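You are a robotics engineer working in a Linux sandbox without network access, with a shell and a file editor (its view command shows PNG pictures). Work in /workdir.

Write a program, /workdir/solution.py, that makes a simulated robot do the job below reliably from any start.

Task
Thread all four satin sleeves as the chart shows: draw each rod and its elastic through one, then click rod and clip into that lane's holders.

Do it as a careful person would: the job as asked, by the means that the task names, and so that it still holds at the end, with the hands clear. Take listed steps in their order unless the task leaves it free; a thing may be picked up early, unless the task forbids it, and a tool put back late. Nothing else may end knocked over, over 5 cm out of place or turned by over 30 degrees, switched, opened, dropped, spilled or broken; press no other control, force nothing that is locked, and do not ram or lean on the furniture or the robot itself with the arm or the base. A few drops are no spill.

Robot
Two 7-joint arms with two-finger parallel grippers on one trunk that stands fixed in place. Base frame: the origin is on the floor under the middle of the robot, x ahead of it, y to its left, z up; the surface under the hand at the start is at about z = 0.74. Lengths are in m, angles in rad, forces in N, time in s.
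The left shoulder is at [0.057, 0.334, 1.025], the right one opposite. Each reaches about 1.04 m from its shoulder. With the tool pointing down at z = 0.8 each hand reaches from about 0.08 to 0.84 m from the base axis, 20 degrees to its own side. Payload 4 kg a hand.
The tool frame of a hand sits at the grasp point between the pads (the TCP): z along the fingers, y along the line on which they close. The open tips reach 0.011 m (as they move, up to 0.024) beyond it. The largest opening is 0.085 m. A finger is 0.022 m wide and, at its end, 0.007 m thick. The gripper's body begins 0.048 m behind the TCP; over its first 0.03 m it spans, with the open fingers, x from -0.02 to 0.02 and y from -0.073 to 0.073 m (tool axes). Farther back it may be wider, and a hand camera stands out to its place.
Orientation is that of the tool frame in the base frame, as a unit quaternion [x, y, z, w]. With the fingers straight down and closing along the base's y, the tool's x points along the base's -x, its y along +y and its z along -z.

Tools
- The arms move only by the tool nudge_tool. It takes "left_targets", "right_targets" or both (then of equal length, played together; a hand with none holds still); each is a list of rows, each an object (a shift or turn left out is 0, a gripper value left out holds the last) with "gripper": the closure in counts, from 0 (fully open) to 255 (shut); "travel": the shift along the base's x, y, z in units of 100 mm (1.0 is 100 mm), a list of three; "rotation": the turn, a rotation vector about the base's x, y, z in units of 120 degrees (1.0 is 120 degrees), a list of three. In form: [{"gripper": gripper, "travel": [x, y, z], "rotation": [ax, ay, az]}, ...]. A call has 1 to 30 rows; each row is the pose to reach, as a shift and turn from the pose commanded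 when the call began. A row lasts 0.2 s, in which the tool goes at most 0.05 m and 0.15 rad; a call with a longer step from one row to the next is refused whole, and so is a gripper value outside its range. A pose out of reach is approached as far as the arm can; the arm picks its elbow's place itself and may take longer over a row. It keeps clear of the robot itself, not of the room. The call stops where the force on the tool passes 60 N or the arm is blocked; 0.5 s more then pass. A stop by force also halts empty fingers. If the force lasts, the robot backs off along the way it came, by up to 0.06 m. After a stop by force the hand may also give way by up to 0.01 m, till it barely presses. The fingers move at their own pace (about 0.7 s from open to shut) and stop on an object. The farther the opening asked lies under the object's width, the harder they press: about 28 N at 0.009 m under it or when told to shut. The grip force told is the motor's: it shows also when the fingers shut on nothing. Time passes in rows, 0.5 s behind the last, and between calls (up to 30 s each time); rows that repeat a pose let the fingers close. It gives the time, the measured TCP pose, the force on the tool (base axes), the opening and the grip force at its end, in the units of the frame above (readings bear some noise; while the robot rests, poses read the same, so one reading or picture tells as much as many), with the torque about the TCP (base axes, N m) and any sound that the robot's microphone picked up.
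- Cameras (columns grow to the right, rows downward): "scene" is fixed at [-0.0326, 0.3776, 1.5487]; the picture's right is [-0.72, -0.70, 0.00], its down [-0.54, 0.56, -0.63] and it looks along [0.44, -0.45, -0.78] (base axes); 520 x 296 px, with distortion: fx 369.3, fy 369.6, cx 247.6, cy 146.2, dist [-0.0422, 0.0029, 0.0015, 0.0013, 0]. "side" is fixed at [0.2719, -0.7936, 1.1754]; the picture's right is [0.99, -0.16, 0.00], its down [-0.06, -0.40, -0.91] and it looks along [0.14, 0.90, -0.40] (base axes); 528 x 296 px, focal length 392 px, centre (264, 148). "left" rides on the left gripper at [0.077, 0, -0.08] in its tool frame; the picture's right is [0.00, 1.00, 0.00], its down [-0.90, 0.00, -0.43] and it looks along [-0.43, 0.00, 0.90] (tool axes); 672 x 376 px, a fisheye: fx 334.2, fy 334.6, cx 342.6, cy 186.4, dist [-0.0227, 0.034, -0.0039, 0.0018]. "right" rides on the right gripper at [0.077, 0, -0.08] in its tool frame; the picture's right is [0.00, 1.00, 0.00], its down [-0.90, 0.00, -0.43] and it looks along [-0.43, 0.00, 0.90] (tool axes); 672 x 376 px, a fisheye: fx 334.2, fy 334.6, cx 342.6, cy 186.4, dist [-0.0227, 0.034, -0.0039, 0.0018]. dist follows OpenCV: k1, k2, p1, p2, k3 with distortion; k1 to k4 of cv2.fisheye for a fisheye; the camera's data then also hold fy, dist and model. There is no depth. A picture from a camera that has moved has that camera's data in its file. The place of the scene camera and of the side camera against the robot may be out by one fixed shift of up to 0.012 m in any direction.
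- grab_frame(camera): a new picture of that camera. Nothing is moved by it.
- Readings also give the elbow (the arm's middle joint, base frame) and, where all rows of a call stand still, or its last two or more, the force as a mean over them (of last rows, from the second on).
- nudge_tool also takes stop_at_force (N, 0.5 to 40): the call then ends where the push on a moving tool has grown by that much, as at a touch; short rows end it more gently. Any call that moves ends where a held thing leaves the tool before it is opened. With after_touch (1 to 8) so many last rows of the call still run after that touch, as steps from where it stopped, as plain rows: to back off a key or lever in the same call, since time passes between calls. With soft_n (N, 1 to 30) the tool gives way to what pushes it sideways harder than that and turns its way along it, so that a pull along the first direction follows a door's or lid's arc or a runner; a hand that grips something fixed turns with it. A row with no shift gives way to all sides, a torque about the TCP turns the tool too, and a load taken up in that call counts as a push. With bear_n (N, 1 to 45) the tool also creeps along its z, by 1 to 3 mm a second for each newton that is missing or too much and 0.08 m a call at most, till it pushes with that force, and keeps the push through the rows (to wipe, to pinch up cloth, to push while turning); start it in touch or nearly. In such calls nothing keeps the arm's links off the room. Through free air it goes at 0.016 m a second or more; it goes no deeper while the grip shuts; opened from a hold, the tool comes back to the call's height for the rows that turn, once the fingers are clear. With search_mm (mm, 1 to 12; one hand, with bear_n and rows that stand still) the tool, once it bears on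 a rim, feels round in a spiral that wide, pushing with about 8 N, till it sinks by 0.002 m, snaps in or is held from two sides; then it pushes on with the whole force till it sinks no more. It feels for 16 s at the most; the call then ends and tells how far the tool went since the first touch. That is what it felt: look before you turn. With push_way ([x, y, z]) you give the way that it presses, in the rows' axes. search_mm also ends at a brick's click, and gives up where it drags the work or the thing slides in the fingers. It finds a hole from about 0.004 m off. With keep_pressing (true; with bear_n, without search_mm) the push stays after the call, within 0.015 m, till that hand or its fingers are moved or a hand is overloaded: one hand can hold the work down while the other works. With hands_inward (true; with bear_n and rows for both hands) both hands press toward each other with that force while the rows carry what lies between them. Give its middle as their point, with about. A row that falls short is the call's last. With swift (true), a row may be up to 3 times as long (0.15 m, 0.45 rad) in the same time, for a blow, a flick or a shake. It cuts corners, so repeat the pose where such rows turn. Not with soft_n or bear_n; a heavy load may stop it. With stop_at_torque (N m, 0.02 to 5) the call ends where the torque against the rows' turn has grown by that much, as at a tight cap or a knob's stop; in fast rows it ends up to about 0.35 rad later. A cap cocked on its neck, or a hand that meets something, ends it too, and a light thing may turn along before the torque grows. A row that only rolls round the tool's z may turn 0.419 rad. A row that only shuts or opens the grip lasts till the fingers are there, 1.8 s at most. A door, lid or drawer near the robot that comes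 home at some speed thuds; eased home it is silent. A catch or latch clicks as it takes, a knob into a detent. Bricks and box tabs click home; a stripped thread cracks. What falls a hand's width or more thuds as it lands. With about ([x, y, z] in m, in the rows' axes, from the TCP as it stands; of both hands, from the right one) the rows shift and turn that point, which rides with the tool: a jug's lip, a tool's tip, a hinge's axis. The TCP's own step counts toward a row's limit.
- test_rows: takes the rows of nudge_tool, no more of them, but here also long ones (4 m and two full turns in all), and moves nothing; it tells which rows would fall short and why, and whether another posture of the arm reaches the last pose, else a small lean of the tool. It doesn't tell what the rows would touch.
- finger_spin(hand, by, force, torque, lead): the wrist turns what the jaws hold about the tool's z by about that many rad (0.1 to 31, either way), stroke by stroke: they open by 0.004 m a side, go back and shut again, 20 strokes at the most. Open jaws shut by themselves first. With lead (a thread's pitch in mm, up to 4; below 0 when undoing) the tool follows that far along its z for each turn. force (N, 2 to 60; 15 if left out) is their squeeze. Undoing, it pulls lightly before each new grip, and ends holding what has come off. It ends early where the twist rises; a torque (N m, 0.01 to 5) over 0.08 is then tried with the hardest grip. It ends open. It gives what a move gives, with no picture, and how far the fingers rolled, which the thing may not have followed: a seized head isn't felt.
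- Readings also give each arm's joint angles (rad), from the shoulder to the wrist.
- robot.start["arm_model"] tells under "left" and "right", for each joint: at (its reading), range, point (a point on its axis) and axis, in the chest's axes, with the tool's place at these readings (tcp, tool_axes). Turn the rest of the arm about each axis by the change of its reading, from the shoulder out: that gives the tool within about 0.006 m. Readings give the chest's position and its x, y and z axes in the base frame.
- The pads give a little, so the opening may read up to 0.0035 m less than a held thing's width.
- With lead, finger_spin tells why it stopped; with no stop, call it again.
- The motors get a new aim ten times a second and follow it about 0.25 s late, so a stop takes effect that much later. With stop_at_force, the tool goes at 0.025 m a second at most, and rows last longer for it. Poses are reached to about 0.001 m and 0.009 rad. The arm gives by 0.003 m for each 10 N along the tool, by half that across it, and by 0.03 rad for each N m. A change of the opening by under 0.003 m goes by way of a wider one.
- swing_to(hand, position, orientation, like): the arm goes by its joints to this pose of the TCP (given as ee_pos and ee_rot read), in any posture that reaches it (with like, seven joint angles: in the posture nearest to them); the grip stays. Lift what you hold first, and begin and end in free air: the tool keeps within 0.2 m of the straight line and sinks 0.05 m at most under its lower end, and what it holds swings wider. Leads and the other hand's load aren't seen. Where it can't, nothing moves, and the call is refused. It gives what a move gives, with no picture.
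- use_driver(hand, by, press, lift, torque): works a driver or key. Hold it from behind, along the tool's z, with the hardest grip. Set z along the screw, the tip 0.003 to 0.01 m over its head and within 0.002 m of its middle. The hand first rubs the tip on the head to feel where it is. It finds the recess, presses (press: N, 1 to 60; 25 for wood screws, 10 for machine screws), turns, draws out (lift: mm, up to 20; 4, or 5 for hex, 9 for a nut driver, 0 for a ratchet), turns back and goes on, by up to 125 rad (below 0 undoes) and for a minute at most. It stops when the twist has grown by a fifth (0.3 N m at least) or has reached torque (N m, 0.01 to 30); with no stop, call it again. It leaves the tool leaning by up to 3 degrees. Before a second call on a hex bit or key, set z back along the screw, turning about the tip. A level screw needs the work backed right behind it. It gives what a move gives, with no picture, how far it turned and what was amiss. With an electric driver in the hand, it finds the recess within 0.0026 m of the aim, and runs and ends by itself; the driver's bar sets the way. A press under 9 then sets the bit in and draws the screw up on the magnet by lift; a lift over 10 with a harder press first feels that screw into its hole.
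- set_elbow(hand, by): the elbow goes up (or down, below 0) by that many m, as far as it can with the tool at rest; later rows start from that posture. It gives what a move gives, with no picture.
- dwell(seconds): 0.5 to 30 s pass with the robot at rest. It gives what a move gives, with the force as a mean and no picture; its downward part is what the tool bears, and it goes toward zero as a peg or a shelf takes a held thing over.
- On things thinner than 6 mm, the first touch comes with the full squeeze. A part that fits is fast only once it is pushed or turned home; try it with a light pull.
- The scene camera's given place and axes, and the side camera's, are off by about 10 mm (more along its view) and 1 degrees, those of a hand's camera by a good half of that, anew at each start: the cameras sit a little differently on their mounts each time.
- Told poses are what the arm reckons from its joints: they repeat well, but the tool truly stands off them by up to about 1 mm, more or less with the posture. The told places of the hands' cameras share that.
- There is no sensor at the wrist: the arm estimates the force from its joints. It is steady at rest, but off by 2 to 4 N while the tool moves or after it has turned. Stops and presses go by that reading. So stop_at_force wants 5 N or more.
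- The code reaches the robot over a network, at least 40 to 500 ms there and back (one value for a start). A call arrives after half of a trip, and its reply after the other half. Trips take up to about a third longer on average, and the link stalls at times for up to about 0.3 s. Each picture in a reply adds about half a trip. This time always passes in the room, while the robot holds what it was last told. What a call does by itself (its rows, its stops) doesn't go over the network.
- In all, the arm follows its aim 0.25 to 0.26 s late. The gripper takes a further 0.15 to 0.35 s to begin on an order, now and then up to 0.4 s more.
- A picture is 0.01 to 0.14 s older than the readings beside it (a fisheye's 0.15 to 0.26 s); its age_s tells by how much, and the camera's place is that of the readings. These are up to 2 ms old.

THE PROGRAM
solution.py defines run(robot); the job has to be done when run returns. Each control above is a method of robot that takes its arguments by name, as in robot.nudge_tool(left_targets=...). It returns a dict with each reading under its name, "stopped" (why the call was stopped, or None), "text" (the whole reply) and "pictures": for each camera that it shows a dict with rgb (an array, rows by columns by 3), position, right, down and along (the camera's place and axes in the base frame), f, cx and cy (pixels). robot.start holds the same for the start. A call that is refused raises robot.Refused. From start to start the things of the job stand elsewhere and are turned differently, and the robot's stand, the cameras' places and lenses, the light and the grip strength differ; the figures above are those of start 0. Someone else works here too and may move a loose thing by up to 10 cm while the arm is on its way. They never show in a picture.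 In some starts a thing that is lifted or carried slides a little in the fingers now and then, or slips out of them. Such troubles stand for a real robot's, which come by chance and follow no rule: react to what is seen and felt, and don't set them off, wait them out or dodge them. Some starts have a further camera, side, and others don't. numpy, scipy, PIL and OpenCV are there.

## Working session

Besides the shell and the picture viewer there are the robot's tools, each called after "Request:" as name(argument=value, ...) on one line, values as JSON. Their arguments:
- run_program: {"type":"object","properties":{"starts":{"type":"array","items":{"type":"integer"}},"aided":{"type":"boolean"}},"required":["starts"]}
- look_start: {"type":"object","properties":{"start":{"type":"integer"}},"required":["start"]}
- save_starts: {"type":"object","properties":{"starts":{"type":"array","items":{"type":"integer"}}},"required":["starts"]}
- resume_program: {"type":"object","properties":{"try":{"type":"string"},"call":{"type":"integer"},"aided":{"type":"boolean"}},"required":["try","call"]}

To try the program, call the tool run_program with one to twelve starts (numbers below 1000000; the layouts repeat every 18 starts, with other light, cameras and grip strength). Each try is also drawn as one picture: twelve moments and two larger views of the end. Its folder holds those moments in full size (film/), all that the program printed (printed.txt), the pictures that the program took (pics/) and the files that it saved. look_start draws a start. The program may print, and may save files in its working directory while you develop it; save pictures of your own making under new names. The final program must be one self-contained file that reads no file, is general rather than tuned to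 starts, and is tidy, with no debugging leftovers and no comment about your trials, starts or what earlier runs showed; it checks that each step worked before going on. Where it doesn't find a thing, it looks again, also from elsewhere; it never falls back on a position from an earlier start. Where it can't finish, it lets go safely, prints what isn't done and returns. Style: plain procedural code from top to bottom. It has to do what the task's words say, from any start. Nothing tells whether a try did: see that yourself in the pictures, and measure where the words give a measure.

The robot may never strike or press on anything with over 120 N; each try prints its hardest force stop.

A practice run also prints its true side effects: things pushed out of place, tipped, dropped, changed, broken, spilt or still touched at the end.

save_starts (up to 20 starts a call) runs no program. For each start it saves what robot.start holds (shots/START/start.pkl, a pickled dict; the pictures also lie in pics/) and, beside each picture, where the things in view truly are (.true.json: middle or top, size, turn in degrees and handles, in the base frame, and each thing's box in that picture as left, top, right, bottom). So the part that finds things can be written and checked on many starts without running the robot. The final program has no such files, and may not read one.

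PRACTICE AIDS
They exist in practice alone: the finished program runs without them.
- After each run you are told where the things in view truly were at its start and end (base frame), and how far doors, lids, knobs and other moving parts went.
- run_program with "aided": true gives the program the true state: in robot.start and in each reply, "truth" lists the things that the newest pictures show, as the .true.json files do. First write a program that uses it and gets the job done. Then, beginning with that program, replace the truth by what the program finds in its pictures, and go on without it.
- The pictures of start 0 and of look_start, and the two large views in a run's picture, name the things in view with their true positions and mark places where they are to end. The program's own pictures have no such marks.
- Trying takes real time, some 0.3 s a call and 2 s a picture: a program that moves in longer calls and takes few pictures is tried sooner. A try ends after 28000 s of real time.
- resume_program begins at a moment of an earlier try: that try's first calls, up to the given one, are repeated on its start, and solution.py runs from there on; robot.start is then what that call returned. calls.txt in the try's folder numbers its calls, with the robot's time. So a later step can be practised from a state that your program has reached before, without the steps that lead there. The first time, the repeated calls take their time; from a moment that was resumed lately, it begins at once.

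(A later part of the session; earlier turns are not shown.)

```bash
cd /workdir; cat src/g_motion.py src/h_survey.py
```

```text
# ---------------------------------------------------------------- moving the hands
# A pose is (x, y, z, yaw, lean_x, lean_y): the tool points down, is turned by yaw about the
# vertical and is then leant by a level rotation vector. Yaw is kept unwrapped, like the wrist joint.

DOWN = Rotation.from_quat([0, 1, 0, 0])
SHOULDER = {"left": np.array([0.057, 0.334, 1.025]), "right": np.array([0.057, -0.334, 1.025])}
WRIST_BEHIND_TCP, WRIST_RANGE, YAW_RANGE = 0.3095, (0.275, 0.705), 2.6
WORK_YAW = {"left": np.pi / 2, "right": -np.pi / 2}
HAND_CORNERS = np.vstack([box(-0.02, 0.02, -0.073, 0.073, -0.1, -0.048), box(0.062, 0.097, -0.018, 0.018, -0.11, -0.072)])
SAFE_W = 0.11                # with the TCP this high, the fingers pass over all that is on the board


class Mishap(Exception):
    """A step didn't work; it may be tried again."""


def orientation(pose):
    return Rotation.from_rotvec([pose[4], pose[5], 0]) * Rotation.from_rotvec([0, 0, pose[3]]) * DOWN


def bearing(hand, place):
    """The direction from the hand's shoulder to a place."""
    return np.arctan2(place[1] - SHOULDER[hand][1], place[0] - SHOULDER[hand][0])


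def near_angle(angle, reference):
    return angle + 2 * np.pi * np.round((reference - angle) / (2 * np.pi))


def middle_yaw(hand, place):
    """The yaw at which the wrist joint is in the middle of its range."""
    return bearing(hand, place) + (np.pi if hand == "left" else -np.pi)


def pose_of(place, axes, yaw_near):
    """The pose of a tool with these axes (as columns), with its yaw unwrapped near yaw_near."""
    swing = np.cross([0, 0, -1], axes[:, 2])
    lean = unit(swing) * np.arctan2(np.linalg.norm(swing), -axes[2, 2])
    upright = Rotation.from_rotvec(-lean).apply(axes[:, 1])
    return np.array([*place, near_angle(np.arctan2(-upright[0], upright[1]), yaw_near), lean[0], lean[1]])


def measured_pose(reading, hand):
    place = np.array(reading[hand + "_ee_pos"], float)
    wrist_joint = reading[hand + "_joint angles"][6]
    yaw_near = middle_yaw(hand, place) + (-wrist_joint if hand == "left" else wrist_joint)
    return pose_of(place, Rotation.from_quat(reading[hand + "_ee_rot"]).as_matrix(), yaw_near)


def wrist_offset(hand, pose):
    return pose[:3] - WRIST_BEHIND_TCP * orientation(pose).apply([0, 0, 1]) - SHOULDER[hand]


def overreach(hand, pose):
    """How far the wrist would lie beyond the arm's easy reach; below 0 where it is too near."""
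    distance = np.linalg.norm(wrist_offset(hand, pose))
    return distance - np.clip(distance, *WRIST_RANGE)


def chart_gap(jig, pose):
    """How far the gripper and its camera keep off the chart that leans behind the last lane."""
    u, v, w = to_jig(jig, orientation(pose).apply(HAND_CORNERS) + pose[:3]).T
    return np.min(np.where(v < 0.3, 0.168 + 0.32 * (w + BOARD_THICK), 0.26) - u)


def upright(cell, hand, place, yaw, depth=0.0):
    """A pose with the tool pointing down at a place that lies depth beyond the TCP.

    The tool leans only as far as the arm's reach and the chart make it.
    """
    pose = np.array([*place, yaw, 0.0, 0.0])
    angle = bearing(hand, place)
    way = np.sign(overreach(hand, pose))
    while np.hypot(*pose[4:]) < 0.6:
        pose[:3] = place - orientation(pose).apply([0, 0, depth])
        if chart_gap(cell.jig, pose) < 0.006:
            pose[5] -= 0.02
        elif way * overreach(hand, pose) > 0:
            pose[4:] += way * 0.02 * np.array([np.sin(angle), -np.cos(angle)])
        else:
            break
    return pose


def over(cell, hand, place, yaw=None):
    """The upright pose at a place in the jig frame; by default the camera faces away from the tubes."""
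    yaw = WORK_YAW[hand] if yaw is None else yaw
    return upright(cell, hand, to_base(cell.jig, place), cell.jig[3] + yaw)


def fitting_yaw(hand, place, yaw):
    """The yaw, or its opposite where the wrist joint can't turn that far."""
    middle = middle_yaw(hand, place)
    return near_angle(yaw if abs(near_angle(yaw, middle) - middle) < YAW_RANGE else yaw + np.pi, middle)


def grip_on(pose, place, axes):
    """Where a held thing's frame lies in the tool frame."""
    tool = orientation(pose).as_matrix()
    return SimpleNamespace(place=(place - pose[:3]) @ tool, axes=tool.T @ axes)


def held_frame(cell, hand):
    """The place and axes of what the hand holds."""
    tool = orientation(cell.pose[hand]).as_matrix()
    return cell.pose[hand][:3] + tool @ cell.grip[hand].place, tool @ cell.grip[hand].axes


def carrying(cell, hand, place, axes):
    """The pose that brings the held thing's frame to this place and these axes."""
    tool = axes @ cell.grip[hand].axes.T
    return pose_of(place - tool @ cell.grip[hand].place, tool, middle_yaw(hand, place))


def shifted(pose, shift):
    return np.concatenate([pose[:3] + shift, pose[3:]])


def closure(opening):
    return int(np.clip(round(255 * (1 - opening / 0.085)), 0, 255))


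def play(cell, paths, openings=None, **options):
    """Play lists of poses of equal length, one for each moving hand. Returns why it stopped, or None."""
    count = len(next(iter(paths.values())))
    cell.sounds = ""
    for first in range(0, count, 20):
        arguments = {}
        for hand, path in paths.items():
            origin = cell.pose[hand]
            rows = [{"travel": ((pose - origin)[:3] * 10).tolist(),
                     "rotation": ((orientation(pose) * orientation(origin).inv()).as_rotvec() / np.radians(120)).tolist()}
                    for pose in path[first:first + 20]]
            if openings and hand in openings:
                rows[0]["gripper"] = closure(openings[hand])
            arguments[hand + "_targets"] = rows
        cell.reading = reply = cell.robot.nudge_tool(**arguments, **options)
        cell.sounds += " ".join(line for line in reply["text"].splitlines() if line.startswith("heard"))
        for hand, path in paths.items():
            cell.pose[hand] = path[first:first + 20][-1].copy()
        fell_short = "out of reach" in reply["text"]
        if reply["stopped"] or fell_short:
            for hand in paths:
                cell.pose[hand] = measured_pose(reply, hand)
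            return reply["stopped"] or "out of reach"
    return None


def move(cell, goals, openings=None, step=0.04, hold=0, **options):
    """Move hands along straight lines to their goal poses, then hold for some rows."""
    changes = {hand: goal - cell.pose[hand] for hand, goal in goals.items()}
    count = max(max(1, int(np.ceil(np.linalg.norm(change[:3]) / step)), int(np.ceil(np.linalg.norm(change[3:]) / 0.14)))
                for change in changes.values())
    shares = np.minimum(np.arange(1, count + hold + 1) / count, 1)
    return play(cell, {hand: [cell.pose[hand] + share * change for share in shares] for hand, change in changes.items()},
                openings, **options)


def elbow_offset(cell, hand):
    """How far the elbow stands off the upright plane through shoulder and wrist."""
    across = unit(np.cross([0, 0, 1], wrist_offset(hand, cell.pose[hand])))
    return (np.array(cell.reading[hand + "_elbow"]) - SHOULDER[hand]) @ across


def raise_elbow(cell, hand):
    """Keep the elbow up, where it is clear of the walls."""
    if abs(elbow_offset(cell, hand)) > 0.13:
        cell.reading = cell.robot.set_elbow(hand=hand, by=0.2)


def take_posture(cell, hand):
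    """Bring the arm into its elbow-up posture with the hand facing ahead; it has to be in free air."""
    place, sign = cell.pose[hand][:3], 1 if hand == "left" else -1
    angle = bearing(hand, place)
    like = [-sign * angle, 0.2, 0.0, 1.6, 0.0, 1.35, np.pi + sign * angle]
    if np.abs(np.array(cell.reading[hand + "_joint angles"]) - like).max() > 1.2:
        cell.reading = cell.robot.swing_to(hand=hand, position=place.tolist(), orientation=DOWN.as_quat().tolist(), like=like)
        cell.pose[hand] = measured_pose(cell.reading, hand)
    raise_elbow(cell, hand)


def set_fingers(cell, hand, opening):
    """Open or shut the fingers where the hand stands, and return the opening that they reach."""
    move(cell, {hand: cell.pose[hand]}, {hand: opening}, hold=2)
    return cell.reading[hand + "_width"]


def go(cell, goals, openings=None, **options):
    """A move that has to end at its goals."""
    stop = move(cell, goals, openings, **options)
    if stop:
        raise Mishap(stop)


def rise(cell, hand):
    """Lift the hand straight up to the safe height."""
    short = cell.jig[2] + SAFE_W - cell.pose[hand][2]
    if short > 0.015:
        go(cell, {hand: shifted(cell.pose[hand], [0, 0, short])}, step=0.025)


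def travel(cell, hand, goal, opening=None, step=0.04):
    """Go through free air to a pose at about the safe height or above, and come to rest there."""
    rise(cell, hand)
    go(cell, {hand: goal}, None if opening is None else {hand: opening}, step=step, hold=1)
    raise_elbow(cell, hand)


def look(cell, hand):
    """A view from the hand, which has to be at rest."""
    reply = cell.robot.grab_frame(camera=hand)
    view = mount(make_view(reply["pictures"][hand], hand, cell.reading), cell.errors[hand])
    view["free"] = free_mask(view)
    return view if cell.jig is None else mark_colours(view, cell.jig, cell.tint[hand])


def look_from(cell, hand, poses, opening=None, step=0.04):
    views = []
    for pose in poses:
        travel(cell, hand, pose, opening, step)
        views.append(look(cell, hand))
    return views


# ---------------------------------------------------------------- knowing where the jig stands

LOOK_OUTS = ({"left": (0.33, 0.22, 1.08), "right": (0.33, -0.2, 1.08)},
             {"left": (0.42, 0.10, 1.12), "right": (0.42, -0.34, 1.12)},
             {"left": (0.32, 0.36, 1.12), "right": (0.32, -0.08, 1.12)})
CALIBRATION_POSES = ({"left": ((-0.03, 0.30, 0.22), 180), "right": ((-0.02, -0.2, 0.18), -180)},
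                     {"left": ((0.0, 0.22, 0.2), 30), "right": ((0.0, -0.22, 0.18), -30)},
                     {"left": ((0.0, 0.16, 0.27), 90), "right": ((0.0, -0.2, 0.25), -90)},
                     {"left": ((0.0, 0.13, 0.11), 90), "right": ((0.0, -0.18, 0.11), -90)})
PARKING = {"left": (0.0, 0.28, 0.18), "right": (0.0, -0.29, 0.15)}


def locate_jig(cell):
    """Find the jig from high above, wherever it stands. Returns the views that showed it."""
    for places in LOOK_OUTS:
        for hand in HANDS:
            move(cell, {hand: shifted(cell.pose[hand], [0, 0, max(0, 0.97 - cell.pose[hand][2])])})
        move(cell, {hand: np.array([*places[hand], near_angle(0, cell.pose[hand][3]), 0, 0]) for hand in HANDS}, hold=2)
        for hand in HANDS:
            take_posture(cell, hand)
        move(cell, dict(cell.pose))
        views = [look(cell, hand) for hand in HANDS]
        jig = find_jig(views)
        if jig is not None:
            jig, errors, share = fit_jig(views, jig, cell.errors, (12, 6, 3), True)
            if share > 0.5 and abs(jig[2] - TABLE_Z - BOARD_THICK) < 0.003:
                cell.jig = jig
                return views, errors
    raise Mishap("the jig isn't to be seen")


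def calibrate(cell):
    """Find the jig, and from several views of it how the hand cameras sit and what tint they have."""
    views, cell.errors = locate_jig(cell)
    for poses in CALIBRATION_POSES:
        go(cell, {hand: over(cell, hand, place, np.radians(yaw)) for hand, (place, yaw) in poses.items()}, hold=2)
        for hand in HANDS:
            raise_elbow(cell, hand)
        views += [look(cell, hand) for hand in HANDS]
    jig, errors, share = fit_jig(views, cell.jig, {hand: np.zeros(6) for hand in HANDS}, (6, 3, 2), True)
    if share < 0.7:
        raise Mishap("the views of the jig don't agree")
    cell.jig, cell.errors = jig, errors
    cell.tint = {view["hand"]: camera_tint(view, jig) for view in views}


def check_jig(cell, views):
    """Refresh the jig's pose from views of it; it is loose, and may have been shifted."""
    jig, _, share = fit_jig(views, cell.jig, cell.errors, (6, 3, 2), False)
    if share < 0.45:
        cell.jig_lost = True
        raise Mishap("the jig has moved")
    cell.jig = jig


def park(cell, hand):
    travel(cell, hand, over(cell, hand, PARKING[hand]), 0.085)
```

```bash
cd /workdir; cat src/i_feed.py src/j_finish.py
```

```text
# ---------------------------------------------------------------- step 1: the rod goes into the tube
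# A held rod's frame has its origin at the tail and its first axis toward the nose.

ROD_SEARCH = (((0.07, 0.12, 0.19), (-0.06, 0.17, 0.19)),
              ((-0.05, 0.36, 0.19), (0.07, 0.42, 0.19)),
              ((0.08, 0.27, 0.15), (-0.08, 0.26, 0.15), (0.0, 0.02, 0.2), (0.0, 0.54, 0.19)))
HANG_W, TOUCH_W = 0.345, 0.288       # heights of the rod's tail at which its clip hangs clear and touches down
PUSH_END_V = TUBE_MOUTH_V + 0.014


def rod_axes(way):
    across = unit(np.cross([0, 0, 1], way))
    return np.stack([way, across, np.cross(way, across)], 1)


def rod_pose(cell, hand, tail, heading=-np.pi / 2):
    """The pose that holds the rod level, with its tail at a place in the jig frame.

    The tool rolls about the rod as far as the arm's reach and the chart make it.
    """
    poses = []
    for roll in sorted(np.linspace(-0.5, 0.5, 41), key=abs):
        level = Rotation.from_rotvec([roll, 0, 0]).as_matrix()
        poses.append(carrying(cell, hand, to_base(cell.jig, tail), turn_z(cell.jig[3] + heading) @ level))
    return min(poses, key=lambda pose: abs(overreach(hand, pose)) + 3 * max(0, 0.006 - chart_gap(cell.jig, pose))
               + 0.03 * np.hypot(*pose[4:]))


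def yaw_along(hand, rod):
    """The yaw at which the fingers close across a rod, with the camera toward the rod's longer part if it can be."""
    way = -rod.way if hand == "left" else rod.way
    return fitting_yaw(hand, rod.tail, np.arctan2(way[1], way[0]))


def floor_under(cell, place):
    """The height of the board or of the table under a place."""
    on_board = np.all(np.abs(to_jig(cell.jig, place)[:2]) < BOARD_HALF + 0.012)
    return cell.jig[2] if on_board else TABLE_Z


def choose_rod(cell, lane, count):
    """Look over the loose end for the rods that are left. Returns the best to take, all of them and the views."""
    views, rods = [], []
    for places in ROD_SEARCH:
        views += look_from(cell, "left", [over(cell, "left", place) for place in places], 0.085)
        if len(views) == len(places):
            check_jig(cell, views)
        rods = [rod for rod in find_rods(views) if to_jig(cell.jig, rod.tail)[1] > TUBE_END_V]
        if len(rods) >= count or (rods and len(views) >= 4):
            break
    if not rods:
        raise Mishap("no loose rod is to be seen")

    def drawback(rod):
        middle = to_jig(cell.jig, (rod.tail + rod.nose) / 2)
        at_home = np.linalg.norm(middle[:2] - [LANE_U[lane], np.mean(CRADLE_V)]) < 0.02
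        cradled = abs(middle[2] - CRADLE_SEAT_W) < 0.006 and abs(middle[1] - np.mean(CRADLE_V)) < 0.02
        shunned = sum(gap_to_rod(place, rod) < 0.01 for place in cell.failed_grips)
        return 2 * cord_on_rod(views, rod) + (0 if at_home else 1 if cradled else 0.6) + 0.5 * shunned - rod.shaft - rod.ends

    return min(rods, key=drawback), rods, views


def inspect_rod(cell, hand, rod):
    """Measure a rod from close by. Returns it with the views."""
    across = rod_axes(rod.way)[:, 1]
    yaw = yaw_along(hand, rod)
    middle = (rod.tail + rod.nose) / 2 + np.array([np.cos(yaw), np.sin(yaw), 0]) * 0.005
    poses = [upright(cell, hand, np.array([*(middle + side * across)[:2], cell.jig[2] + 0.12]), yaw) for side in (-0.04, 0.04)]
    views = look_from(cell, hand, sorted(poses, key=lambda pose: np.linalg.norm(pose[:3] - cell.pose[hand][:3])), 0.085)
    rod = refine_rod([make_plan(view) for view in views], rod.tail[None], rod.way[None])
    if rod.shaft < 0.3 or rod.ends < 0.2:
        cell.failed_grips.append(middle)
        raise Mishap("the rod isn't where it was seen")
    return rod, views


def clear_reach(cell, views, rod, reaches):
    """Of these distances from the tail, the first at which the fingertips have the most room."""
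    along, aside = np.meshgrid(np.linspace(-0.012, 0.012, 9), np.array([-15, -12, -9, -6, 6, 9, 12, 15]) / 1000)
    footprint = np.stack([along.ravel(), aside.ravel(), 0 * along.ravel()], 1) @ rod_axes(rod.way).T
    costs = []
    for number, reach in enumerate(reaches):
        place = rod.tail + reach * rod.way
        maps = np.array([sample(view["plan"].maps, plan_pixels(view["plan"], place + footprint)) for view in views])
        shunned = sum(np.linalg.norm(place - failed) < 0.005 for failed in cell.failed_grips)
        costs.append(maps[..., :2].max(2).min(0).mean() + 0.01 * number + 0.1 * shunned)
    return reaches[int(np.argmin(costs))]


def grip_rod(cell, hand, rod, reach, opening=0.02):
    """Grip a rod at this distance from its tail."""
    place = rod.tail + reach * rod.way
    floor = floor_under(cell, place)
    lying = place[2] - floor < 0.009
    if lying:
        place[2] = floor + ROD_RADIUS
    pose = upright(cell, hand, place, yaw_along(hand, rod), 0.0215 if lying else 0.0157)
    back = -orientation(pose).apply([0, 0, 1])
    travel(cell, hand, shifted(pose, [0, 0, 0.07]), opening)
    go(cell, {hand: shifted(pose, back * 0.035)}, hold=1)
    if not rod_is_there(look(cell, hand), rod):
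        raise Mishap("the rod has been moved")
    cell.failed_grips.append(place)
    stop = move(cell, {hand: shifted(pose, -back * (0.004 if lying else 0))}, step=0.004, stop_at_force=7)
    short = (cell.pose[hand][:3] - pose[:3]) @ back
    if stop and short > 0.003 + 0.015 * np.hypot(*pose[4:]):
        raise Mishap("the fingers met something beside the rod")
    if lying:
        move(cell, {hand: shifted(pose, back * max(short + 0.0003, -0.001))})
    if not 0.003 < set_fingers(cell, hand, 0) < 0.0065:
        raise Mishap("the fingers didn't close on the rod alone")
    cell.failed_grips.pop()
    way = unit(rod.way * [1, 1, 0 if lying and abs(rod.way[2]) < 0.05 else 1])
    closing = orientation(cell.pose[hand]).apply([0, 1, 0])
    level = unit(closing * [1, 1, 0])
    way = unit(way - level * (way @ level))
    cell.grip[hand] = grip_on(cell.pose[hand], place - reach * way, rod_axes(way))


def rod_is_there(view, rod):
    plan = make_plan(view)
    across = rod_axes(rod.way)[:, 1]
    shaft = np.linspace(rod.tail, rod.nose, 30)[:, None] + np.array([-0.002, 0, 0.002])[:, None] * across
    maps = sample(plan.maps, plan_pixels(plan, shaft))
    seen = maps[..., 2].min(1) > 0.99
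    return seen.sum() < 4 or maps[seen, :, 0].max(1).mean() > 0.3


def map_clutter(cell, views, rods):
    """The clips and loose rods on the open part of the board, as a tree of places in the jig frame."""
    points = [dark_points(view, cell.jig)[::9] for view in views] + [np.linspace(rod.tail, rod.nose, 20) for rod in rods]
    points = to_jig(cell.jig, np.vstack(points))[:, :2]
    return cKDTree(np.vstack([points[(points[:, 1] > 0.22) & (np.abs(points[:, 0]) < BOARD_HALF[0])], [[1, 1]]]))


def landing_place(clutter, lane, heading):
    """A place where the clip can be set down and tipped toward the tubes, with room for the rod above."""
    def room(place):
        track = np.stack([np.full(8, place[0]), place[1] + np.linspace(-0.06, 0.015, 8)], 1)
        nose_u = place[0] + ROD_LENGTH * np.cos(heading)
        return (min(clutter.query(track)[0].min(), 0.06) - 0.05 * abs(place[0] - LANE_U[lane]) - 0.3 * abs(place[1] - 0.315)
                - 3 * max(0, nose_u - 0.18, -0.19 - nose_u))

    return max(itertools.product(np.linspace(-0.09, 0.09, 19), (0.285, 0.3, 0.315)), key=room)


def glide(cell, hand, goal, seconds):
    """Move for a whole number of seconds, which is the period of the hanging clip's swing."""
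    start = cell.pose[hand]
    seconds = max(seconds, int(np.ceil(np.linalg.norm((goal - start)[3:]) / 0.6)), int(np.ceil(np.linalg.norm((goal - start)[:3]) / 0.15)))
    stop = play(cell, {hand: list(np.linspace(start, goal, 5 * seconds + 1)[1:])})
    if stop:
        raise Mishap(stop)


def reachable_heading(cell, place, heading):
    """The heading of the held rod nearest to this one that the wrist joint allows."""
    for change in sorted(np.linspace(-1, 1, 21), key=abs):
        pose = rod_pose(cell, "left", (*place, HANG_W), heading + change)
        if abs(pose[3] - middle_yaw("left", pose)) < YAW_RANGE:
            return heading + change
    return heading


def hang_clip(cell, lane, clutter, heading):
    """Hang the clip from the held rod, free of the others, and stand it down with its base facing the tubes.

    The clip turns with the rod; the right hand's camera watches it. Returns the place and the rod's heading.
    """
    place = landing_place(clutter, lane, heading)
    glide(cell, "left", rod_pose(cell, "left", (*place, 0.17), heading), 2)
    glide(cell, "left", rod_pose(cell, "left", (*place, HANG_W), heading), 4)
    for attempt in range(5):
        watch = to_base(cell.jig, (np.clip(place[0] + 0.03 * (-1) ** attempt, -0.04, 0.06), place[1] - 0.15, 0.1))
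        travel(cell, "right", np.array([*watch, cell.jig[3] + WORK_YAW["right"], 0.75, 0]))
        glide(cell, "left", rod_pose(cell, "left", (*place, TOUCH_W), heading), 2)
        cell.reading = cell.robot.dwell(seconds=1)
        clip = find_clip([look(cell, "right")], cell.jig, to_base(cell.jig, (*place, 0.035)), 0.05)
        if clip and clip.axes[2, 0] < -0.8:
            error = near_angle(cell.jig[3] + np.pi / 2 - np.arctan2(clip.axes[1, 2], clip.axes[0, 2]), 0)
            turned = reachable_heading(cell, place, heading + error)
            astray = np.linalg.norm(to_jig(cell.jig, clip.origin)[:2] - place)
            if (abs(near_angle(turned - heading, 0)) < 0.25 and astray < 0.025) or attempt == 4:
                break
        else:
            turned = reachable_heading(cell, place, heading + 0.6)
        glide(cell, "left", rod_pose(cell, "left", (*place, TOUCH_W + 0.025), heading), 1)
        moved = landing_place(clutter, lane, turned)
        if moved != place:
            glide(cell, "left", rod_pose(cell, "left", (*place, HANG_W), heading), 1)
        height = HANG_W if moved != place else TOUCH_W + 0.025
        place, heading = moved, turned
        glide(cell, "left", rod_pose(cell, "left", (*place, height), heading), 3)
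        cell.reading = cell.robot.dwell(seconds=1.5)
    park(cell, "right")
    return place, heading


def tip_clip(cell, place, heading):
    """Pull the standing clip over toward the tubes. Returns it as it then lies, or None."""
    u, v = place
    arc = [(0.237 * np.sin(angle), TOUCH_W - 0.239 + 0.237 * np.cos(angle)) for angle in np.radians(np.linspace(5, 45, 8))]
    steps = arc + list(np.linspace(arc[-1], (0.245, 0.13), 5)[1:])
    stop = play(cell, {"left": [rod_pose(cell, "left", (u, v - back, w), heading) for back, w in steps]})
    if stop:
        raise Mishap(stop)
    tail = held_frame(cell, "left")[0]
    views = look_from(cell, "left", [over(cell, "left", (u + side, v - 0.11, 0.14)) for side in (-0.055, 0.055)], step=0.025)
    clip = find_clip(views, cell.jig, to_base(cell.jig, (u, v - 0.05, 0.01)), 0.07)
    return clip if clip and CORD_LENGTH - 0.06 < np.linalg.norm(clip.origin - tail) < CORD_LENGTH + 0.015 else None


def lay_clip_upright(cell, lane, clutter):
    """Get the held rod's clip to lie on its base in a clear place, with the mouth toward the tubes."""
    heading = -np.pi / 2
    for _ in range(4):
        place, heading = hang_clip(cell, lane, clutter, heading)
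        clip = tip_clip(cell, place, heading)
        if clip and clip.axes[2, 2] > 0.85:
            return clip
    raise Mishap("the clip won't lie on its base")


def push_rod_in(cell, lane):
    """Push the held rod into the tube, taking it again farther back till its nose is out at the far end."""
    u = LANE_U[lane]
    start_v = TUBE_MOUTH_V + ROD_LENGTH + 0.015
    travel(cell, "left", rod_pose(cell, "left", (u, start_v, 0.09)), step=0.025)
    go(cell, {"left": rod_pose(cell, "left", (u, start_v, TUBE_W))}, step=0.01, stop_at_force=7)
    reach = abs(cell.grip["left"].place @ cell.grip["left"].axes[:, 0])
    go(cell, {"left": rod_pose(cell, "left", (u, PUSH_END_V + reach, TUBE_W))}, step=0.005, stop_at_force=7)
    pushed = rod_pose(cell, "left", (u, PUSH_END_V + reach, TUBE_REST_W + 0.002))
    go(cell, {"left": pushed})
    cell.grip["left"], cell.stage = None, "fed"
    set_fingers(cell, "left", 0.013)
    if reach > 0.031:
        go(cell, {"left": shifted(pushed, turn_z(cell.jig[3]) @ [0, reach - 0.028, -0.001])}, step=0.01)
        set_fingers(cell, "left", 0)
        move(cell, {"left": pushed}, step=0.005, stop_at_force=7)
        set_fingers(cell, "left", 0.013)
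    rise(cell, "left")


def feed_rod(cell, lane, count):
    """Take a loose rod, bring its clip to a clear place and push the rod into the lane's tube."""
    park(cell, "right")
    rod, rods, views = choose_rod(cell, lane, count)
    clutter = map_clutter(cell, views, [other for other in rods if other is not rod])
    rod, views = inspect_rod(cell, "left", rod)
    cradled = abs(to_jig(cell.jig, rod.tail)[2] - CRADLE_SEAT_W) < 0.005
    reach = clear_reach(cell, views, rod, (0.045, 0.05, 0.055) if cradled else (0.045, 0.037, 0.052, 0.028, 0.057))
    grip_rod(cell, "left", rod, reach)
    rise(cell, "left")
    cell.clip_place = lay_clip_upright(cell, lane, clutter).middle
    push_rod_in(cell, lane)


# ---------------------------------------------------------------- steps 2 and 3: draw through and click home

HANDLE_GRIP = np.array([0.033, 0, 0.035])
LIFT_W, CARRY_W, HOVER_V = 0.045, 0.026, TRAY_V - 0.0122


def seated_clip(cell, lane, shift=(0, 0, 0)):
    """The origin and axes of a clip in the lane's tray, or shifted from there in the jig frame."""
    place = np.array([LANE_U[lane] + TRAY_DU, HOVER_V, TRAY_FLOOR_W]) + shift
    return to_base(cell.jig, place), turn_z(cell.jig[3] + np.pi / 2)


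def inspect_clip(cell):
    """Find the lane's clip from close by, near where it was last known to be."""
    for height, within in ((0.11, 0.04), (0.2, 0.13)):
        u, v, _ = to_jig(cell.jig, cell.clip_place)
        places = [(np.clip(u + side, -0.15, 0.15), v + 0.01, height) for side in (-0.04, 0.04)]
        clip = find_clip(look_from(cell, "left", [over(cell, "left", place) for place in places], 0.085), cell.jig,
                         to_base(cell.jig, (u, v, 0.01)), within)
        if clip:
            cell.clip_place = clip.middle
            return clip if height < 0.15 else inspect_clip(cell)
    raise Mishap("the clip isn't to be seen")


def measure_held_clip(cell):
    """See how the clip sits in the left hand. Returns the view."""
    view = look(cell, "left")
    clip = refit_clip([view], *held_frame(cell, "left"))
    if not is_clip(clip):
        raise Mishap("the clip isn't in the hand as it should be")
    cell.grip["left"] = grip_on(cell.pose["left"], clip.origin, clip.axes)
    return view


def take_clip(cell, lane):
    """Grip the clip's upper handle, with the tool leant as it will have to be over the tray."""
    clip = inspect_clip(cell)
    if clip.axes[2, 2] < 0.8:
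        raise Mishap("the clip doesn't lie on its base")
    origin, axes = seated_clip(cell, lane)
    at_tray = upright(cell, "left", origin + axes @ HANDLE_GRIP, cell.jig[3] + WORK_YAW["left"], 0.014)
    cell.grip["left"] = grip_on(at_tray, origin, axes)
    pose, grip, cell.grip["left"] = carrying(cell, "left", clip.origin, clip.axes), cell.grip["left"], None
    back = -orientation(pose).apply([0, 0, 1])
    travel(cell, "left", shifted(pose, back * 0.05), 0.03)
    check = refit_clip([look(cell, "left")], clip.origin, clip.axes)
    if not is_clip(check) or np.linalg.norm((check.middle - clip.middle)[:2]) > 0.005:
        raise Mishap("the clip has been moved")
    go(cell, {"left": pose}, step=0.005, stop_at_force=7)
    if not 0.009 < set_fingers(cell, "left", 0) < 0.016:
        raise Mishap("the fingers didn't close on the clip's handle")
    cell.grip["left"] = grip
    go(cell, {"left": shifted(pose, [0, 0, cell.jig[2] + LIFT_W - clip.origin[2]])}, step=0.01, hold=1)
    measure_held_clip(cell)


def take_nose(cell, lane):
    """Grip the rod near its nose at the far end of the tube."""
    u = LANE_U[lane]
    views = look_from(cell, "right", [over(cell, "right", (u + side, -0.125, 0.11)) for side in (0.04, -0.045)], 0.085)
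    check_jig(cell, views)
    rod = find_nose(views, cell.jig, lane)
    if rod is None:
        raise Mishap("the rod's nose isn't to be seen")
    out = TUBE_END_V - to_jig(cell.jig, rod.nose)[1]
    grip_rod(cell, "right", rod, ROD_LENGTH - np.clip(out - 0.0155, 0.002, 0.045))


def draw_through(cell, lane):
    """Pull the rod out to its holder while the clip follows to its tray, with the elastic kept off the board."""
    u, final_v = LANE_U[lane], HOLDER_V + ROD_LENGTH / 2
    mouth = to_base(cell.jig, (u, TUBE_MOUTH_V, TUBE_W))
    tail_v = to_jig(cell.jig, held_frame(cell, "right")[0])[1]
    go(cell, {"right": rod_pose(cell, "right", (u, tail_v, TUBE_W - 0.001))}, step=0.01)
    origin = held_frame(cell, "left")[0]
    stations = [(origin, seated_clip(cell, lane)[1])]
    if to_jig(cell.jig, origin)[1] > HOVER_V + 0.08:
        stations.append(seated_clip(cell, lane, (0, 0.08, LIFT_W - 0.008 - TRAY_FLOOR_W)))
    for origin, axes in stations + [seated_clip(cell, lane, (0, 0, CARRY_W - TRAY_FLOOR_W))]:
        taut_v = TUBE_MOUTH_V - CORD_LENGTH + np.linalg.norm(origin - mouth)
        tail_v = max(min(tail_v, taut_v + 0.012), final_v)
        go(cell, {"left": carrying(cell, "left", origin, axes), "right": rod_pose(cell, "right", (u, tail_v, TUBE_W - 0.001))},
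           step=0.012, hold=1)


def clicked(cell):
    return "snap" in cell.sounds or "click" in cell.sounds


def press_rod(cell, lane):
    """Press the held rod into its holder till it clicks."""
    u, tail_v = LANE_U[lane], HOLDER_V + ROD_LENGTH / 2
    for along in (0, 0.003, -0.003, 0.006, -0.006):
        go(cell, {"right": rod_pose(cell, "right", (u, tail_v + along, HOLDER_TOP_W + 0.005))}, step=0.01)
        move(cell, {"right": rod_pose(cell, "right", (u, tail_v + along, HOLDER_SEAT_W - 0.002))}, step=0.002, hold=2, stop_at_force=10)
        if clicked(cell):
            cell.grip["right"], cell.stage = None, "drawn"
            set_fingers(cell, "right", 0.02)
            return rise(cell, "right")
    raise Mishap("the rod doesn't click into its holder")


def press_clip(cell, lane):
    """Press the held clip into its tray till it clicks."""
    for aside, along in ((0, 0), (0.0012, 0), (-0.0012, 0), (0, 0.002), (0, -0.002)):
        go(cell, {"left": carrying(cell, "left", *seated_clip(cell, lane, (0, 0, 0.012)))}, step=0.01, hold=1)
        check_jig(cell, [measure_held_clip(cell)])
        go(cell, {"left": carrying(cell, "left", *seated_clip(cell, lane, (aside, along, 0.008)))}, step=0.01, hold=1)
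        move(cell, {"left": carrying(cell, "left", *seated_clip(cell, lane, (aside, along, -0.003)))}, step=0.002, hold=2, stop_at_force=10)
        if clicked(cell):
            cell.grip["left"], cell.stage = None, "done"
            set_fingers(cell, "left", 0.025)
            return rise(cell, "left")
    raise Mishap("the clip doesn't click into its tray")


def recover(cell):
    """After a mishap: free and raise the hands that hold nothing."""
    for hand in HANDS:
        if cell.grip[hand] is not None and cell.reading[hand + "_width"] < 0.002:
            if hand == "left" and cell.stage != "loose":
                cell.clip_place = held_frame(cell, hand)[0]
            cell.grip[hand] = None
        if cell.grip[hand] is None:
            set_fingers(cell, hand, max(0.02, cell.reading[hand + "_width"] + 0.004) if cell.reading[hand + "_width"] < 0.03 else cell.reading[hand + "_width"])
            rise(cell, hand)


def put_down(cell, hand):
    """Set down what the hand holds, and let go of it."""
    if cell.grip[hand] is not None:
        place = held_frame(cell, hand)[0]
        if hand == "left" and cell.stage == "loose":
            move(cell, {hand: rod_pose(cell, hand, (0, 0.33, 0.08))}, step=0.02)
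        else:
            cell.clip_place = place if hand == "left" else cell.clip_place
        drop = held_frame(cell, hand)[0][2] - cell.jig[2] - ROD_RADIUS
        move(cell, {hand: shifted(cell.pose[hand], [0, 0, -drop])}, step=0.005, stop_at_force=6)
        cell.grip[hand] = None
        set_fingers(cell, hand, 0.025)
    rise(cell, hand)


def thread_lane(cell, lane, count):
    cell.stage, cell.failed_grips = "loose", []
    for _ in range(8):
        try:
            if cell.jig_lost:
                for hand in HANDS:
                    put_down(cell, hand)
                locate_jig(cell)
                cell.jig_lost = False
            if cell.stage == "loose":
                put_down(cell, "left")
                feed_rod(cell, lane, count)
            if cell.grip["left"] is None:
                take_clip(cell, lane)
            if cell.stage == "fed":
                if cell.grip["right"] is None:
                    take_nose(cell, lane)
                draw_through(cell, lane)
                press_rod(cell, lane)
            press_clip(cell, lane)
            return True
        except Mishap as mishap:
            print(f"{LANE_COLOURS[lane]} lane: {mishap}")
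            recover(cell)
    return False


def run(robot):
    cell = SimpleNamespace(robot=robot, reading=robot.start, jig=None, jig_lost=False, sounds="",
                           pose={hand: measured_pose(robot.start, hand) for hand in HANDS},
                           errors={hand: np.zeros(6) for hand in HANDS}, tint={hand: 0.0 for hand in HANDS},
                           grip={hand: None for hand in HANDS})
    calibrate(cell)
    for count, lane in zip((4, 3, 2, 1), (3, 2, 1, 0)):
        if not thread_lane(cell, lane, count):
            print(f"not done: {LANE_COLOURS[lane]} lane")
            break
    for hand in HANDS:
        put_down(cell, hand)
        park(cell, hand)
```

```bash
cd /workdir; cat dev/trace.py dev/build.sh dev/lg.sh dev/show.py dev/lib.py; ls runs | tail -8; dev/lg.sh 017 | head -120
```

```text
# ---- development tracing (not part of the final program)
import pickle, time, builtins, functools
_play = play
_log = open('log.txt', 'w')
def say(*a):
    builtins.print(*a, file=_log, flush=True)
def print(*a):
    say('PRINT', *a); builtins.print(*a)
TRACE = {'n': 0, 'cell': None, 'truth': None}
def _things(reply):
    t = reply.get('truth'); return t['things'] if isinstance(t, dict) else t
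def mm(p): return (np.asarray(p) * 1000).round(1).tolist()
def J(p): return mm(to_jig(TRACE['cell'].jig, p))
def play(cell, paths, openings=None, **options):
    TRACE['cell'] = cell
    out = _play(cell, paths, openings, **options)
    o = cell.reading
    extra = [l for l in o['text'].split('\n') if not l.startswith(('left_', 'right_', 'chest', 'time_s')) and 'allow a turn' not in l]
    for h in paths:
        p = np.array(o[h + '_ee_pos'])
        say('   .', o['time_s'], h[0], J(p) if cell.jig is not None else p, np.degrees(cell.pose[h][3:]).round(0).tolist(), 'F', o[h + '_ft_force'], 'w', o[h + '_width'], out or '', extra or '')
    return out
def look(cell, hand):
    reply = cell.robot.grab_frame(camera=hand)
    view = mount(make_view(reply["pictures"][hand], hand, cell.reading), cell.errors[hand])
    view['truth'] = _things(reply); view['id'] = TRACE['n']
    if view['truth']: TRACE['truth'] = view['truth']
    d = {k: v for k, v in view.items() if k not in ('log', 'free')}; d['jig'] = cell.jig; d['errors'] = cell.errors; d['time'] = cell.reading['time_s']; d['tint'] = cell.tint[hand]
    pickle.dump(d, open('v%03d.pkl' % TRACE['n'], 'wb'))
    say('   . view', TRACE['n'], hand)
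    TRACE['n'] += 1
    view["free"] = free_mask(view)
    return view if cell.jig is None else mark_colours(view, cell.jig, cell.tint[hand])
def _near(name, p):
    T = [t for t in TRACE['truth'] or [] if t['name'] == name]
    return min(T, key=lambda t: np.linalg.norm(np.array(t['centre']) - p)) if T else None
def _show(x):
    if isinstance(x, (list, tuple)): return '[' + ', '.join(s for s in map(_show, x) if s) + ']'
    if isinstance(x, dict): return ''
    if isinstance(x, SimpleNamespace) and hasattr(x, 'nose'):
        c = (x.tail + x.nose) / 2; t = _near('jig rod', c)
        s = 'rod %s>%s %.2f %.2f' % (J(x.tail), J(x.nose), x.shaft, getattr(x, 'ends', 0))
        return s + (' err %s yaw %.1f' % (mm(c - t['centre']), near_angle(np.arctan2(x.way[1], x.way[0]) - np.radians(t['yaw']), 0) * 57.3) if t else '')
    if isinstance(x, SimpleNamespace) and hasattr(x, 'wires'):
        c = x.origin + x.axes @ [0.0255, 0, 0.0195]; t = _near('stop clip', c)
        s = 'clip %s yaw %.0f tilt %.0f sc %.2f %.2f' % (J(x.origin), np.degrees(np.arctan2(-x.axes[1, 0], -x.axes[0, 0])), np.degrees(np.arccos(x.axes[2, 2])), x.outline, x.wires)
        return s + (' err %s true %s %s' % (mm(c - t['centre']), t['yaw'], t['tilt']) if t else '')
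    return str(np.round(x, 4).tolist()) if isinstance(x, (float, np.ndarray, np.floating)) else str(x)
def _wrap(name, show):
    f = globals()[name]
    def g(*a, **k):
        if not show: say('>', name, *[_show(x) for x in a[1:] if isinstance(x, (int, float, tuple))])
        out = f(*a, **k)
        if show: say('  =', name, _show(out if name != 'fit_jig' else (mm(out[0]), out[2])))
        return out
    globals()[name] = g
for _n in ('find_rods', 'inspect_rod', 'fit_clip', 'refit_clip', 'find_nose', 'landing_place', 'clear_reach', 'fit_jig', 'cord_on_rod'): _wrap(_n, True)
for _n in ('feed_rod', 'grip_rod', 'hang_clip', 'tip_clip', 'push_rod_in', 'take_clip', 'take_nose', 'draw_through', 'press_rod', 'press_clip', 'recover'): _wrap(_n, False)
#!/bin/bash
# build.sh main.py : development build with tracing
cd /workdir; cat src/[a-y]_*.py dev/trace.py "$@" > solution.py; python -c "import ast;ast.parse(open('/workdir/solution.py').read())"
#!/bin/bash
# lg.sh run [start] : condensed log
for f in /workdir/runs/$1_start${2:-*}/log.txt; do echo "== $f"; grep -v '^   \. [0-9]' $f | grep -v '\. view\|cord_on_rod\|find_rods\|clear_reach\|landing_place' | cut -c1-${W:-150}; done
import sys; sys.path.insert(0,'/workdir/dev')
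from lib import *
r=glob.glob(f'/workdir/runs/{sys.argv[1]}*')[0] if '/' not in sys.argv[1] else sys.argv[1]
ids=[int(x) for x in sys.argv[2:]]
ims=[label(load(r,i)['rgb'].copy(),i) for i in ids]
save('/workdir/v/m.png',tile(ims,2 if len(ims)<5 else 3))
import glob,pickle,json,time,sys,os
for _f in sorted(glob.glob('/workdir/src/[a-y]_*.py')):
    exec(compile(open(_f).read(),_f,'exec'))
def save(f,im): cv2.imwrite(f,np.ascontiguousarray(im[:,:,::-1]) if im.ndim==3 else im)
def tile(ims,cols):
    H=max(i.shape[0] for i in ims);W=max(i.shape[1] for i in ims)
    ims=[cv2.copyMakeBorder(i,0,H-i.shape[0]+2,0,W-i.shape[1]+2,0) for i in ims]
    while len(ims)%cols: ims.append(np.zeros_like(ims[0]))
    return np.vstack([np.hstack(ims[i:i+cols]) for i in range(0,len(ims),cols)])
def label(im,t):
    im=np.ascontiguousarray(im); cv2.putText(im,str(t),(4,18),0,0.6,(255,0,0),2); return im
def load(r,i,cal=None):
    v=pickle.load(open(f'{r}/v{i:03d}.pkl','rb'))
    v['log']=np.log(cv2.GaussianBlur(v["rgb"].astype(np.float32), (0, 0), 0.7) + 8)
    if cal is not None: mount(v,cal[v['hand']])
    v['free']=free_mask(v)
    if v.get('jig') is not None: mark_colours(v,v['jig'],v.get('tint',-0.08))
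    return v
SURVEY={s:(f'runs/011_start{s}' if s in (1,3,5,6,10,13,16,17) else f'runs/009_start{s}' if s in (2,8,14) else f'runs/010_start{s}') for s in range(18)}
def survey(s,ids=range(23)):
    r=SURVEY[s]
    if not os.path.exists(r+'/cal.pk'):
        V=[load(r,i) for i in range(9)]
        for v in V: mount(v,np.zeros(6))
        j=find_jig(V[:2]); z={h:np.zeros(6) for h in HANDS}
        j1,e,sh1=fit_jig(V[:2],j,z,(12,6,3),True); j2,e,sh=fit_jig(V,j1,e,(6,3,2),True)
        pickle.dump((j2,e),open(r+'/cal.pk','wb'))
    j,e=pickle.load(open(r+'/cal.pk','rb'))
    T=json.load(open(f'shots/{s}/pics/000_scene.true.json'))['things']
    tint=camera_tint(load(r,6,e),j); V=[load(r,i,e) for i in ids]
    for v in V: mark_colours(v,j,tint)
    return j,V,T
def mosaic(j,V,ur=(-0.22,0.25),vr=(0.03,0.47),step=0.0008):
    U,W=np.meshgrid(np.arange(*ur,step),np.arange(*vr,step),indexing='ij')
    H=np.where((abs(U)<0.167)&(abs(W)<0.36),0.002,-0.010)
    P=to_base(j,np.stack([U,W,H],-1)); best=np.zeros(U.shape); out=np.zeros(U.shape+(3,),np.uint8)
    for v in V:
        px=project(v,P); d=P-v['place']; q=sample(v['free'],px)*(-d[...,2])/np.linalg.norm(d,axis=-1)**3
        m=q>best; best[m]=q[m]; out[m]=sample(v['rgb'],px)[m]
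    return out
def crop(v,P,r=60,sc=2,im=None):
    c=project(v,np.asarray(P,float)); im=v['rgb'] if im is None else im
    M=np.array([[sc,0,sc*(r-c[0])],[0,sc,sc*(r-c[1])]],float)
    return cv2.warpAffine(im,M,(2*r*sc,2*r*sc),flags=cv2.INTER_CUBIC),M
013_start4
014_start0
015_start0
015_start7
016_start0
016_start7
016_start9
017_start0
== /workdir/runs/017_start0/log.txt
  = fit_jig [[423.5, -141.5, 752.0, 6.5], 0.9269]
  = fit_jig [[419.0, -145.1, 752.0, 0.0], 0.9332]
> feed_rod 3 4
  = fit_jig [[418.8, -144.9, 752.1, 0.3], 0.9162]
  = inspect_rod [rod [100.4, 209.7, 14.8]>[100.1, 59.7, 14.7] 0.71 0.60 err [-1.0, 0.9, 0.8] yaw -0.1, []]
> grip_rod 0.045
> hang_clip 3 -1.5708
  = fit_clip clip [66.8, 335.4, 21.1] yaw 116 tilt 33 sc 0.27 0.28 err [-1.1, -25.9, 21.1] true 165.0 99
  = fit_clip clip [36.7, 309.8, 41.9] yaw -169 tilt 103 sc 0.65 0.07 err [-2.0, 6.0, -8.2] true -170.0 104
  = fit_clip clip [66.3, 318.6, 45.4] yaw -111 tilt 101 sc 0.76 0.42 err [0.8, 3.4, -5.2] true -104.0 101
> tip_clip [0.07, 0.315] 0.8292
  = fit_clip clip [63.9, 288.5, 24.9] yaw -97 tilt 7 sc 0.71 0.29 err [1.4, 21.3, 29.5] true -96.0 108
> push_rod_in 3
> take_clip 3
  = fit_clip clip [65.7, 301.2, 47.5] yaw -99 tilt 108 sc 0.79 0.09 err [-0.6, 1.0, -0.8] true -96.0 108
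PRINT white lane: the clip doesn't lie on its base
> recover
> take_clip 3
  = fit_clip clip [65.8, 301.1, 47.6] yaw -99 tilt 109 sc 0.80 0.12 err [-0.4, 1.2, -0.8] true -96.0 108
PRINT white lane: the clip doesn't lie on its base
> recover
> take_clip 3
  = fit_clip clip [65.8, 300.6, 48.4] yaw -102 tilt 109 sc 0.80 0.11 err [0.1, 0.8, -0.0] true -96.0 108
PRINT white lane: the clip doesn't lie on its base
> recover
> take_clip 3
  = fit_clip clip [65.6, 300.8, 48.2] yaw -100 tilt 109 sc 0.80 0.10 err [-0.4, 1.0, -0.2] true -96.0 108
PRINT white lane: the clip doesn't lie on its base
> recover
> take_clip 3
  = fit_clip clip [65.9, 301.3, 47.4] yaw -99 tilt 109 sc 0.80 0.11 err [-0.3, 1.1, -0.9] true -96.0 108
PRINT white lane: the clip doesn't lie on its base
> recover
> take_clip 3
  = fit_clip clip [66.2, 301.4, 47.5] yaw -99 tilt 108 sc 0.81 0.13 err [-0.1, 1.2, -0.8] true -96.0 108
PRINT white lane: the clip doesn't lie on its base
> recover
> take_clip 3
  = fit_clip clip [65.8, 301.6, 47.1] yaw -100 tilt 109 sc 0.80 0.13 err [-0.2, 1.5, -1.3] true -96.0 108
PRINT white lane: the clip doesn't lie on its base
> recover
> take_clip 3
  = fit_clip clip [65.6, 301.2, 47.6] yaw -102 tilt 109 sc 0.80 0.11 err [-0.2, 1.3, -0.8] true -96.0 108
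PRINT white lane: the clip doesn't lie on its base
> recover
PRINT not done: white lane
```

View /workdir/start0/pics/000_scene.png

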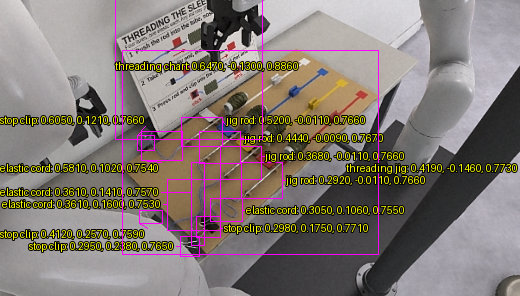

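```bash
cd /workdir; grep -n "view\|fit_clip\|^>" runs/017_start0/log.txt | head -50; sed -n '/hang_clip/,/push_rod_in/p' runs/017_start0/log.txt | cut -c1-170; python dev/show.py 017 15 16 17 18 19 20
```

```text
7:   . view 0 left
8:   . view 1 right
12:   . view 2 left
13:   . view 3 right
16:   . view 4 left
17:   . view 5 right
20:   . view 6 left
21:   . view 7 right
24:   . view 8 left
25:   . view 9 right
27:> feed_rod 3 4
30:   . view 10 left
32:   . view 11 left
40:   . view 12 left
42:   . view 13 left
45:> grip_rod 0.045
48:   . view 14 left
52:> hang_clip 3 -1.5708
58:   . view 15 right
64:   . view 16 right
65:  = fit_clip clip [66.8, 335.4, 21.1] yaw 116 tilt 33 sc 0.27 0.28 err [-1.1, -25.9, 21.1] true 165.0 99
72:   . view 17 right
73:  = fit_clip clip [36.7, 309.8, 41.9] yaw -169 tilt 103 sc 0.65 0.07 err [-2.0, 6.0, -8.2] true -170.0 104
80:   . view 18 right
87:   . view 19 right
88:  = fit_clip clip [66.3, 318.6, 45.4] yaw -111 tilt 101 sc 0.76 0.42 err [0.8, 3.4, -5.2] true -104.0 101
90:> tip_clip [0.07, 0.315] 0.8292
93:   . view 20 left
95:   . view 21 left
96:  = fit_clip clip [63.9, 288.5, 24.9] yaw -97 tilt 7 sc 0.71 0.29 err [1.4, 21.3, 29.5] true -96.0 108
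97:> push_rod_in 3
108:> take_clip 3
110:   . view 22 left
112:   . view 23 left
113:  = fit_clip clip [65.7, 301.2, 47.5] yaw -99 tilt 108 sc 0.79 0.09 err [-0.6, 1.0, -0.8] true -96.0 108
115:> recover
118:> take_clip 3
120:   . view 24 left
122:   . view 25 left
123:  = fit_clip clip [65.8, 301.1, 47.6] yaw -99 tilt 109 sc 0.80 0.12 err [-0.4, 1.2, -0.8] true -96.0 108
125:> recover
128:> take_clip 3
130:   . view 26 left
132:   . view 27 left
133:  = fit_clip clip [65.8, 300.6, 48.4] yaw -102 tilt 109 sc 0.80 0.11 err [0.1, 0.8, -0.0] true -96.0 108
135:> recover
138:> take_clip 3
140:   . view 28 left
142:   . view 29 left
143:  = fit_clip clip [65.6, 300.8, 48.2] yaw -100 tilt 109 sc 0.80 0.10 err [-0.4, 1.0, -0.2] true -96.0 108
> hang_clip 3 -1.5708
  = landing_place [0.09, 0.315]
   . 55.8 l [89.6, 270.0, 185.4] [90.0, -0.0, -0.0] F [-0.9, -2.1, 1.8] w 0.0048  
   . 60.5 l [90.2, 269.9, 360.3] [90.0, -0.0, -0.0] F [-0.6, -1.0, 1.1] w 0.0048  
   . 63.9 r [59.6, 165.2, 100.6] [-90.0, 43.0, 0.0] F [-0.8, 2.8, 3.1] w 0.0853  
   . 69.0 l [89.9, 270.0, 302.8] [90.0, -0.0, -0.0] F [-1.7, -0.4, 0.6] w 0.0048  
   . view 15 right
   . 73.1 l [89.9, 270.2, 328.4] [90.0, -0.0, -0.0] F [-1.3, -1.4, -0.7] w 0.0048  
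  = landing_place [0.09, 0.315]
   . 76.9 l [115.3, 278.0, 328.0] [124.0, -0.0, -0.0] F [-1.6, -2.0, 2.0] w 0.0048  
   . 80.3 r [59.4, 165.3, 99.6] [-90.0, 43.0, 0.0] F [0.2, 2.7, 2.6] w 0.0853  
   . 83.0 l [115.7, 278.0, 303.9] [124.0, -0.0, -0.0] F [-1.8, -1.9, 2.1] w 0.0048  
   . view 16 right
  = fit_clip clip [66.8, 335.4, 21.1] yaw 116 tilt 33 sc 0.27 0.28 err [-1.1, -25.9, 21.1] true 165.0 99
   . 87.4 l [115.1, 278.2, 328.8] [124.0, -0.0, -0.0] F [-1.7, -0.5, 1.2] w 0.0048  
  = landing_place [0.04, 0.3]
   . 89.1 l [115.6, 278.3, 360.0] [124.0, -0.0, -0.0] F [-1.2, -2.5, 2.9] w 0.0048  
   . 92.9 l [81.9, 284.0, 360.8] [159.0, -0.0, -0.0] F [-1.1, -2.6, 2.9] w 0.0048  
   . 96.3 r [59.7, 150.5, 99.7] [-90.0, 43.0, 0.0] F [-0.4, 4.1, 2.6] w 0.0853  
   . 99.1 l [81.7, 284.1, 303.5] [159.0, -0.0, -0.0] F [0.3, -3.2, 2.1] w 0.0048  
   . view 17 right
  = fit_clip clip [36.7, 309.8, 41.9] yaw -169 tilt 103 sc 0.65 0.07 err [-2.0, 6.0, -8.2] true -170.0 104
   . 103.4 l [82.2, 284.1, 328.3] [159.0, -0.0, -0.0] F [-0.4, -1.3, 2.9] w 0.0048  
  = landing_place [0.03, 0.3]
   . 105.2 l [81.7, 284.0, 360.2] [159.0, -0.0, -0.0] F [-1.4, -0.2, 2.6] w 0.0048  
   . 109.0 l [73.4, 310.6, 360.3] [193.0, 0.0, -0.0] F [0.6, -1.3, 2.8] w 0.0048  
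   . 112.5 r [0.0, 150.7, 100.1] [-90.0, 43.0, 0.0] F [1.0, 2.8, 3.2] w 0.0853  
   . 115.3 l [73.9, 310.8, 303.2] [193.0, 0.0, -0.0] F [-2.3, -1.9, 3.9] w 0.0048  
   . view 18 right
   . 119.4 l [73.9, 310.9, 328.5] [193.0, 0.0, -0.0] F [0.5, -3.4, 1.3] w 0.0048  
  = landing_place [0.07, 0.315]
   . 121.2 l [73.6, 311.0, 361.0] [193.0, 0.0, -0.0] F [-0.7, -1.1, -0.7] w 0.0048  
   . 125.0 l [100.9, 348.6, 360.2] [228.0, 0.0, -0.0] F [-3.2, -2.0, 2.4] w 0.0048  
   . 128.7 r [59.4, 165.7, 99.8] [-90.0, 43.0, 0.0] F [-0.2, 2.7, 3.2] w 0.0853  
   . 131.5 l [100.8, 348.3, 303.3] [228.0, 0.0, -0.0] F [-0.7, -1.6, 3.3] w 0.0048  
   . view 19 right
  = fit_clip clip [66.3, 318.6, 45.4] yaw -111 tilt 101 sc 0.76 0.42 err [0.8, 3.4, -5.2] true -104.0 101
   . 137.4 r [-0.7, -289.9, 150.3] [-90.0, 0.0, 0.0] F [-1.0, 3.1, 1.9] w 0.0853  
> tip_clip [0.07, 0.315] 0.8292
   . 140.6 l [100.9, 103.2, 145.3] [228.0, 0.0, -0.0] F [-1.1, -1.8, 1.8] w 0.0048  
   . 145.2 l [15.0, 205.5, 140.5] [90.0, 0.0, 0.0] F [0.9, -2.2, 1.0] w 0.0048  
   . view 20 left
   . 147.5 l [125.2, 205.9, 139.7] [90.0, 0.0, 0.0] F [-3.1, -1.8, 0.8] w 0.0048  
   . view 21 left
  = fit_clip clip [63.9, 288.5, 24.9] yaw -97 tilt 7 sc 0.71 0.29 err [1.4, 21.3, 29.5] true -96.0 108
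> push_rod_in 3
```

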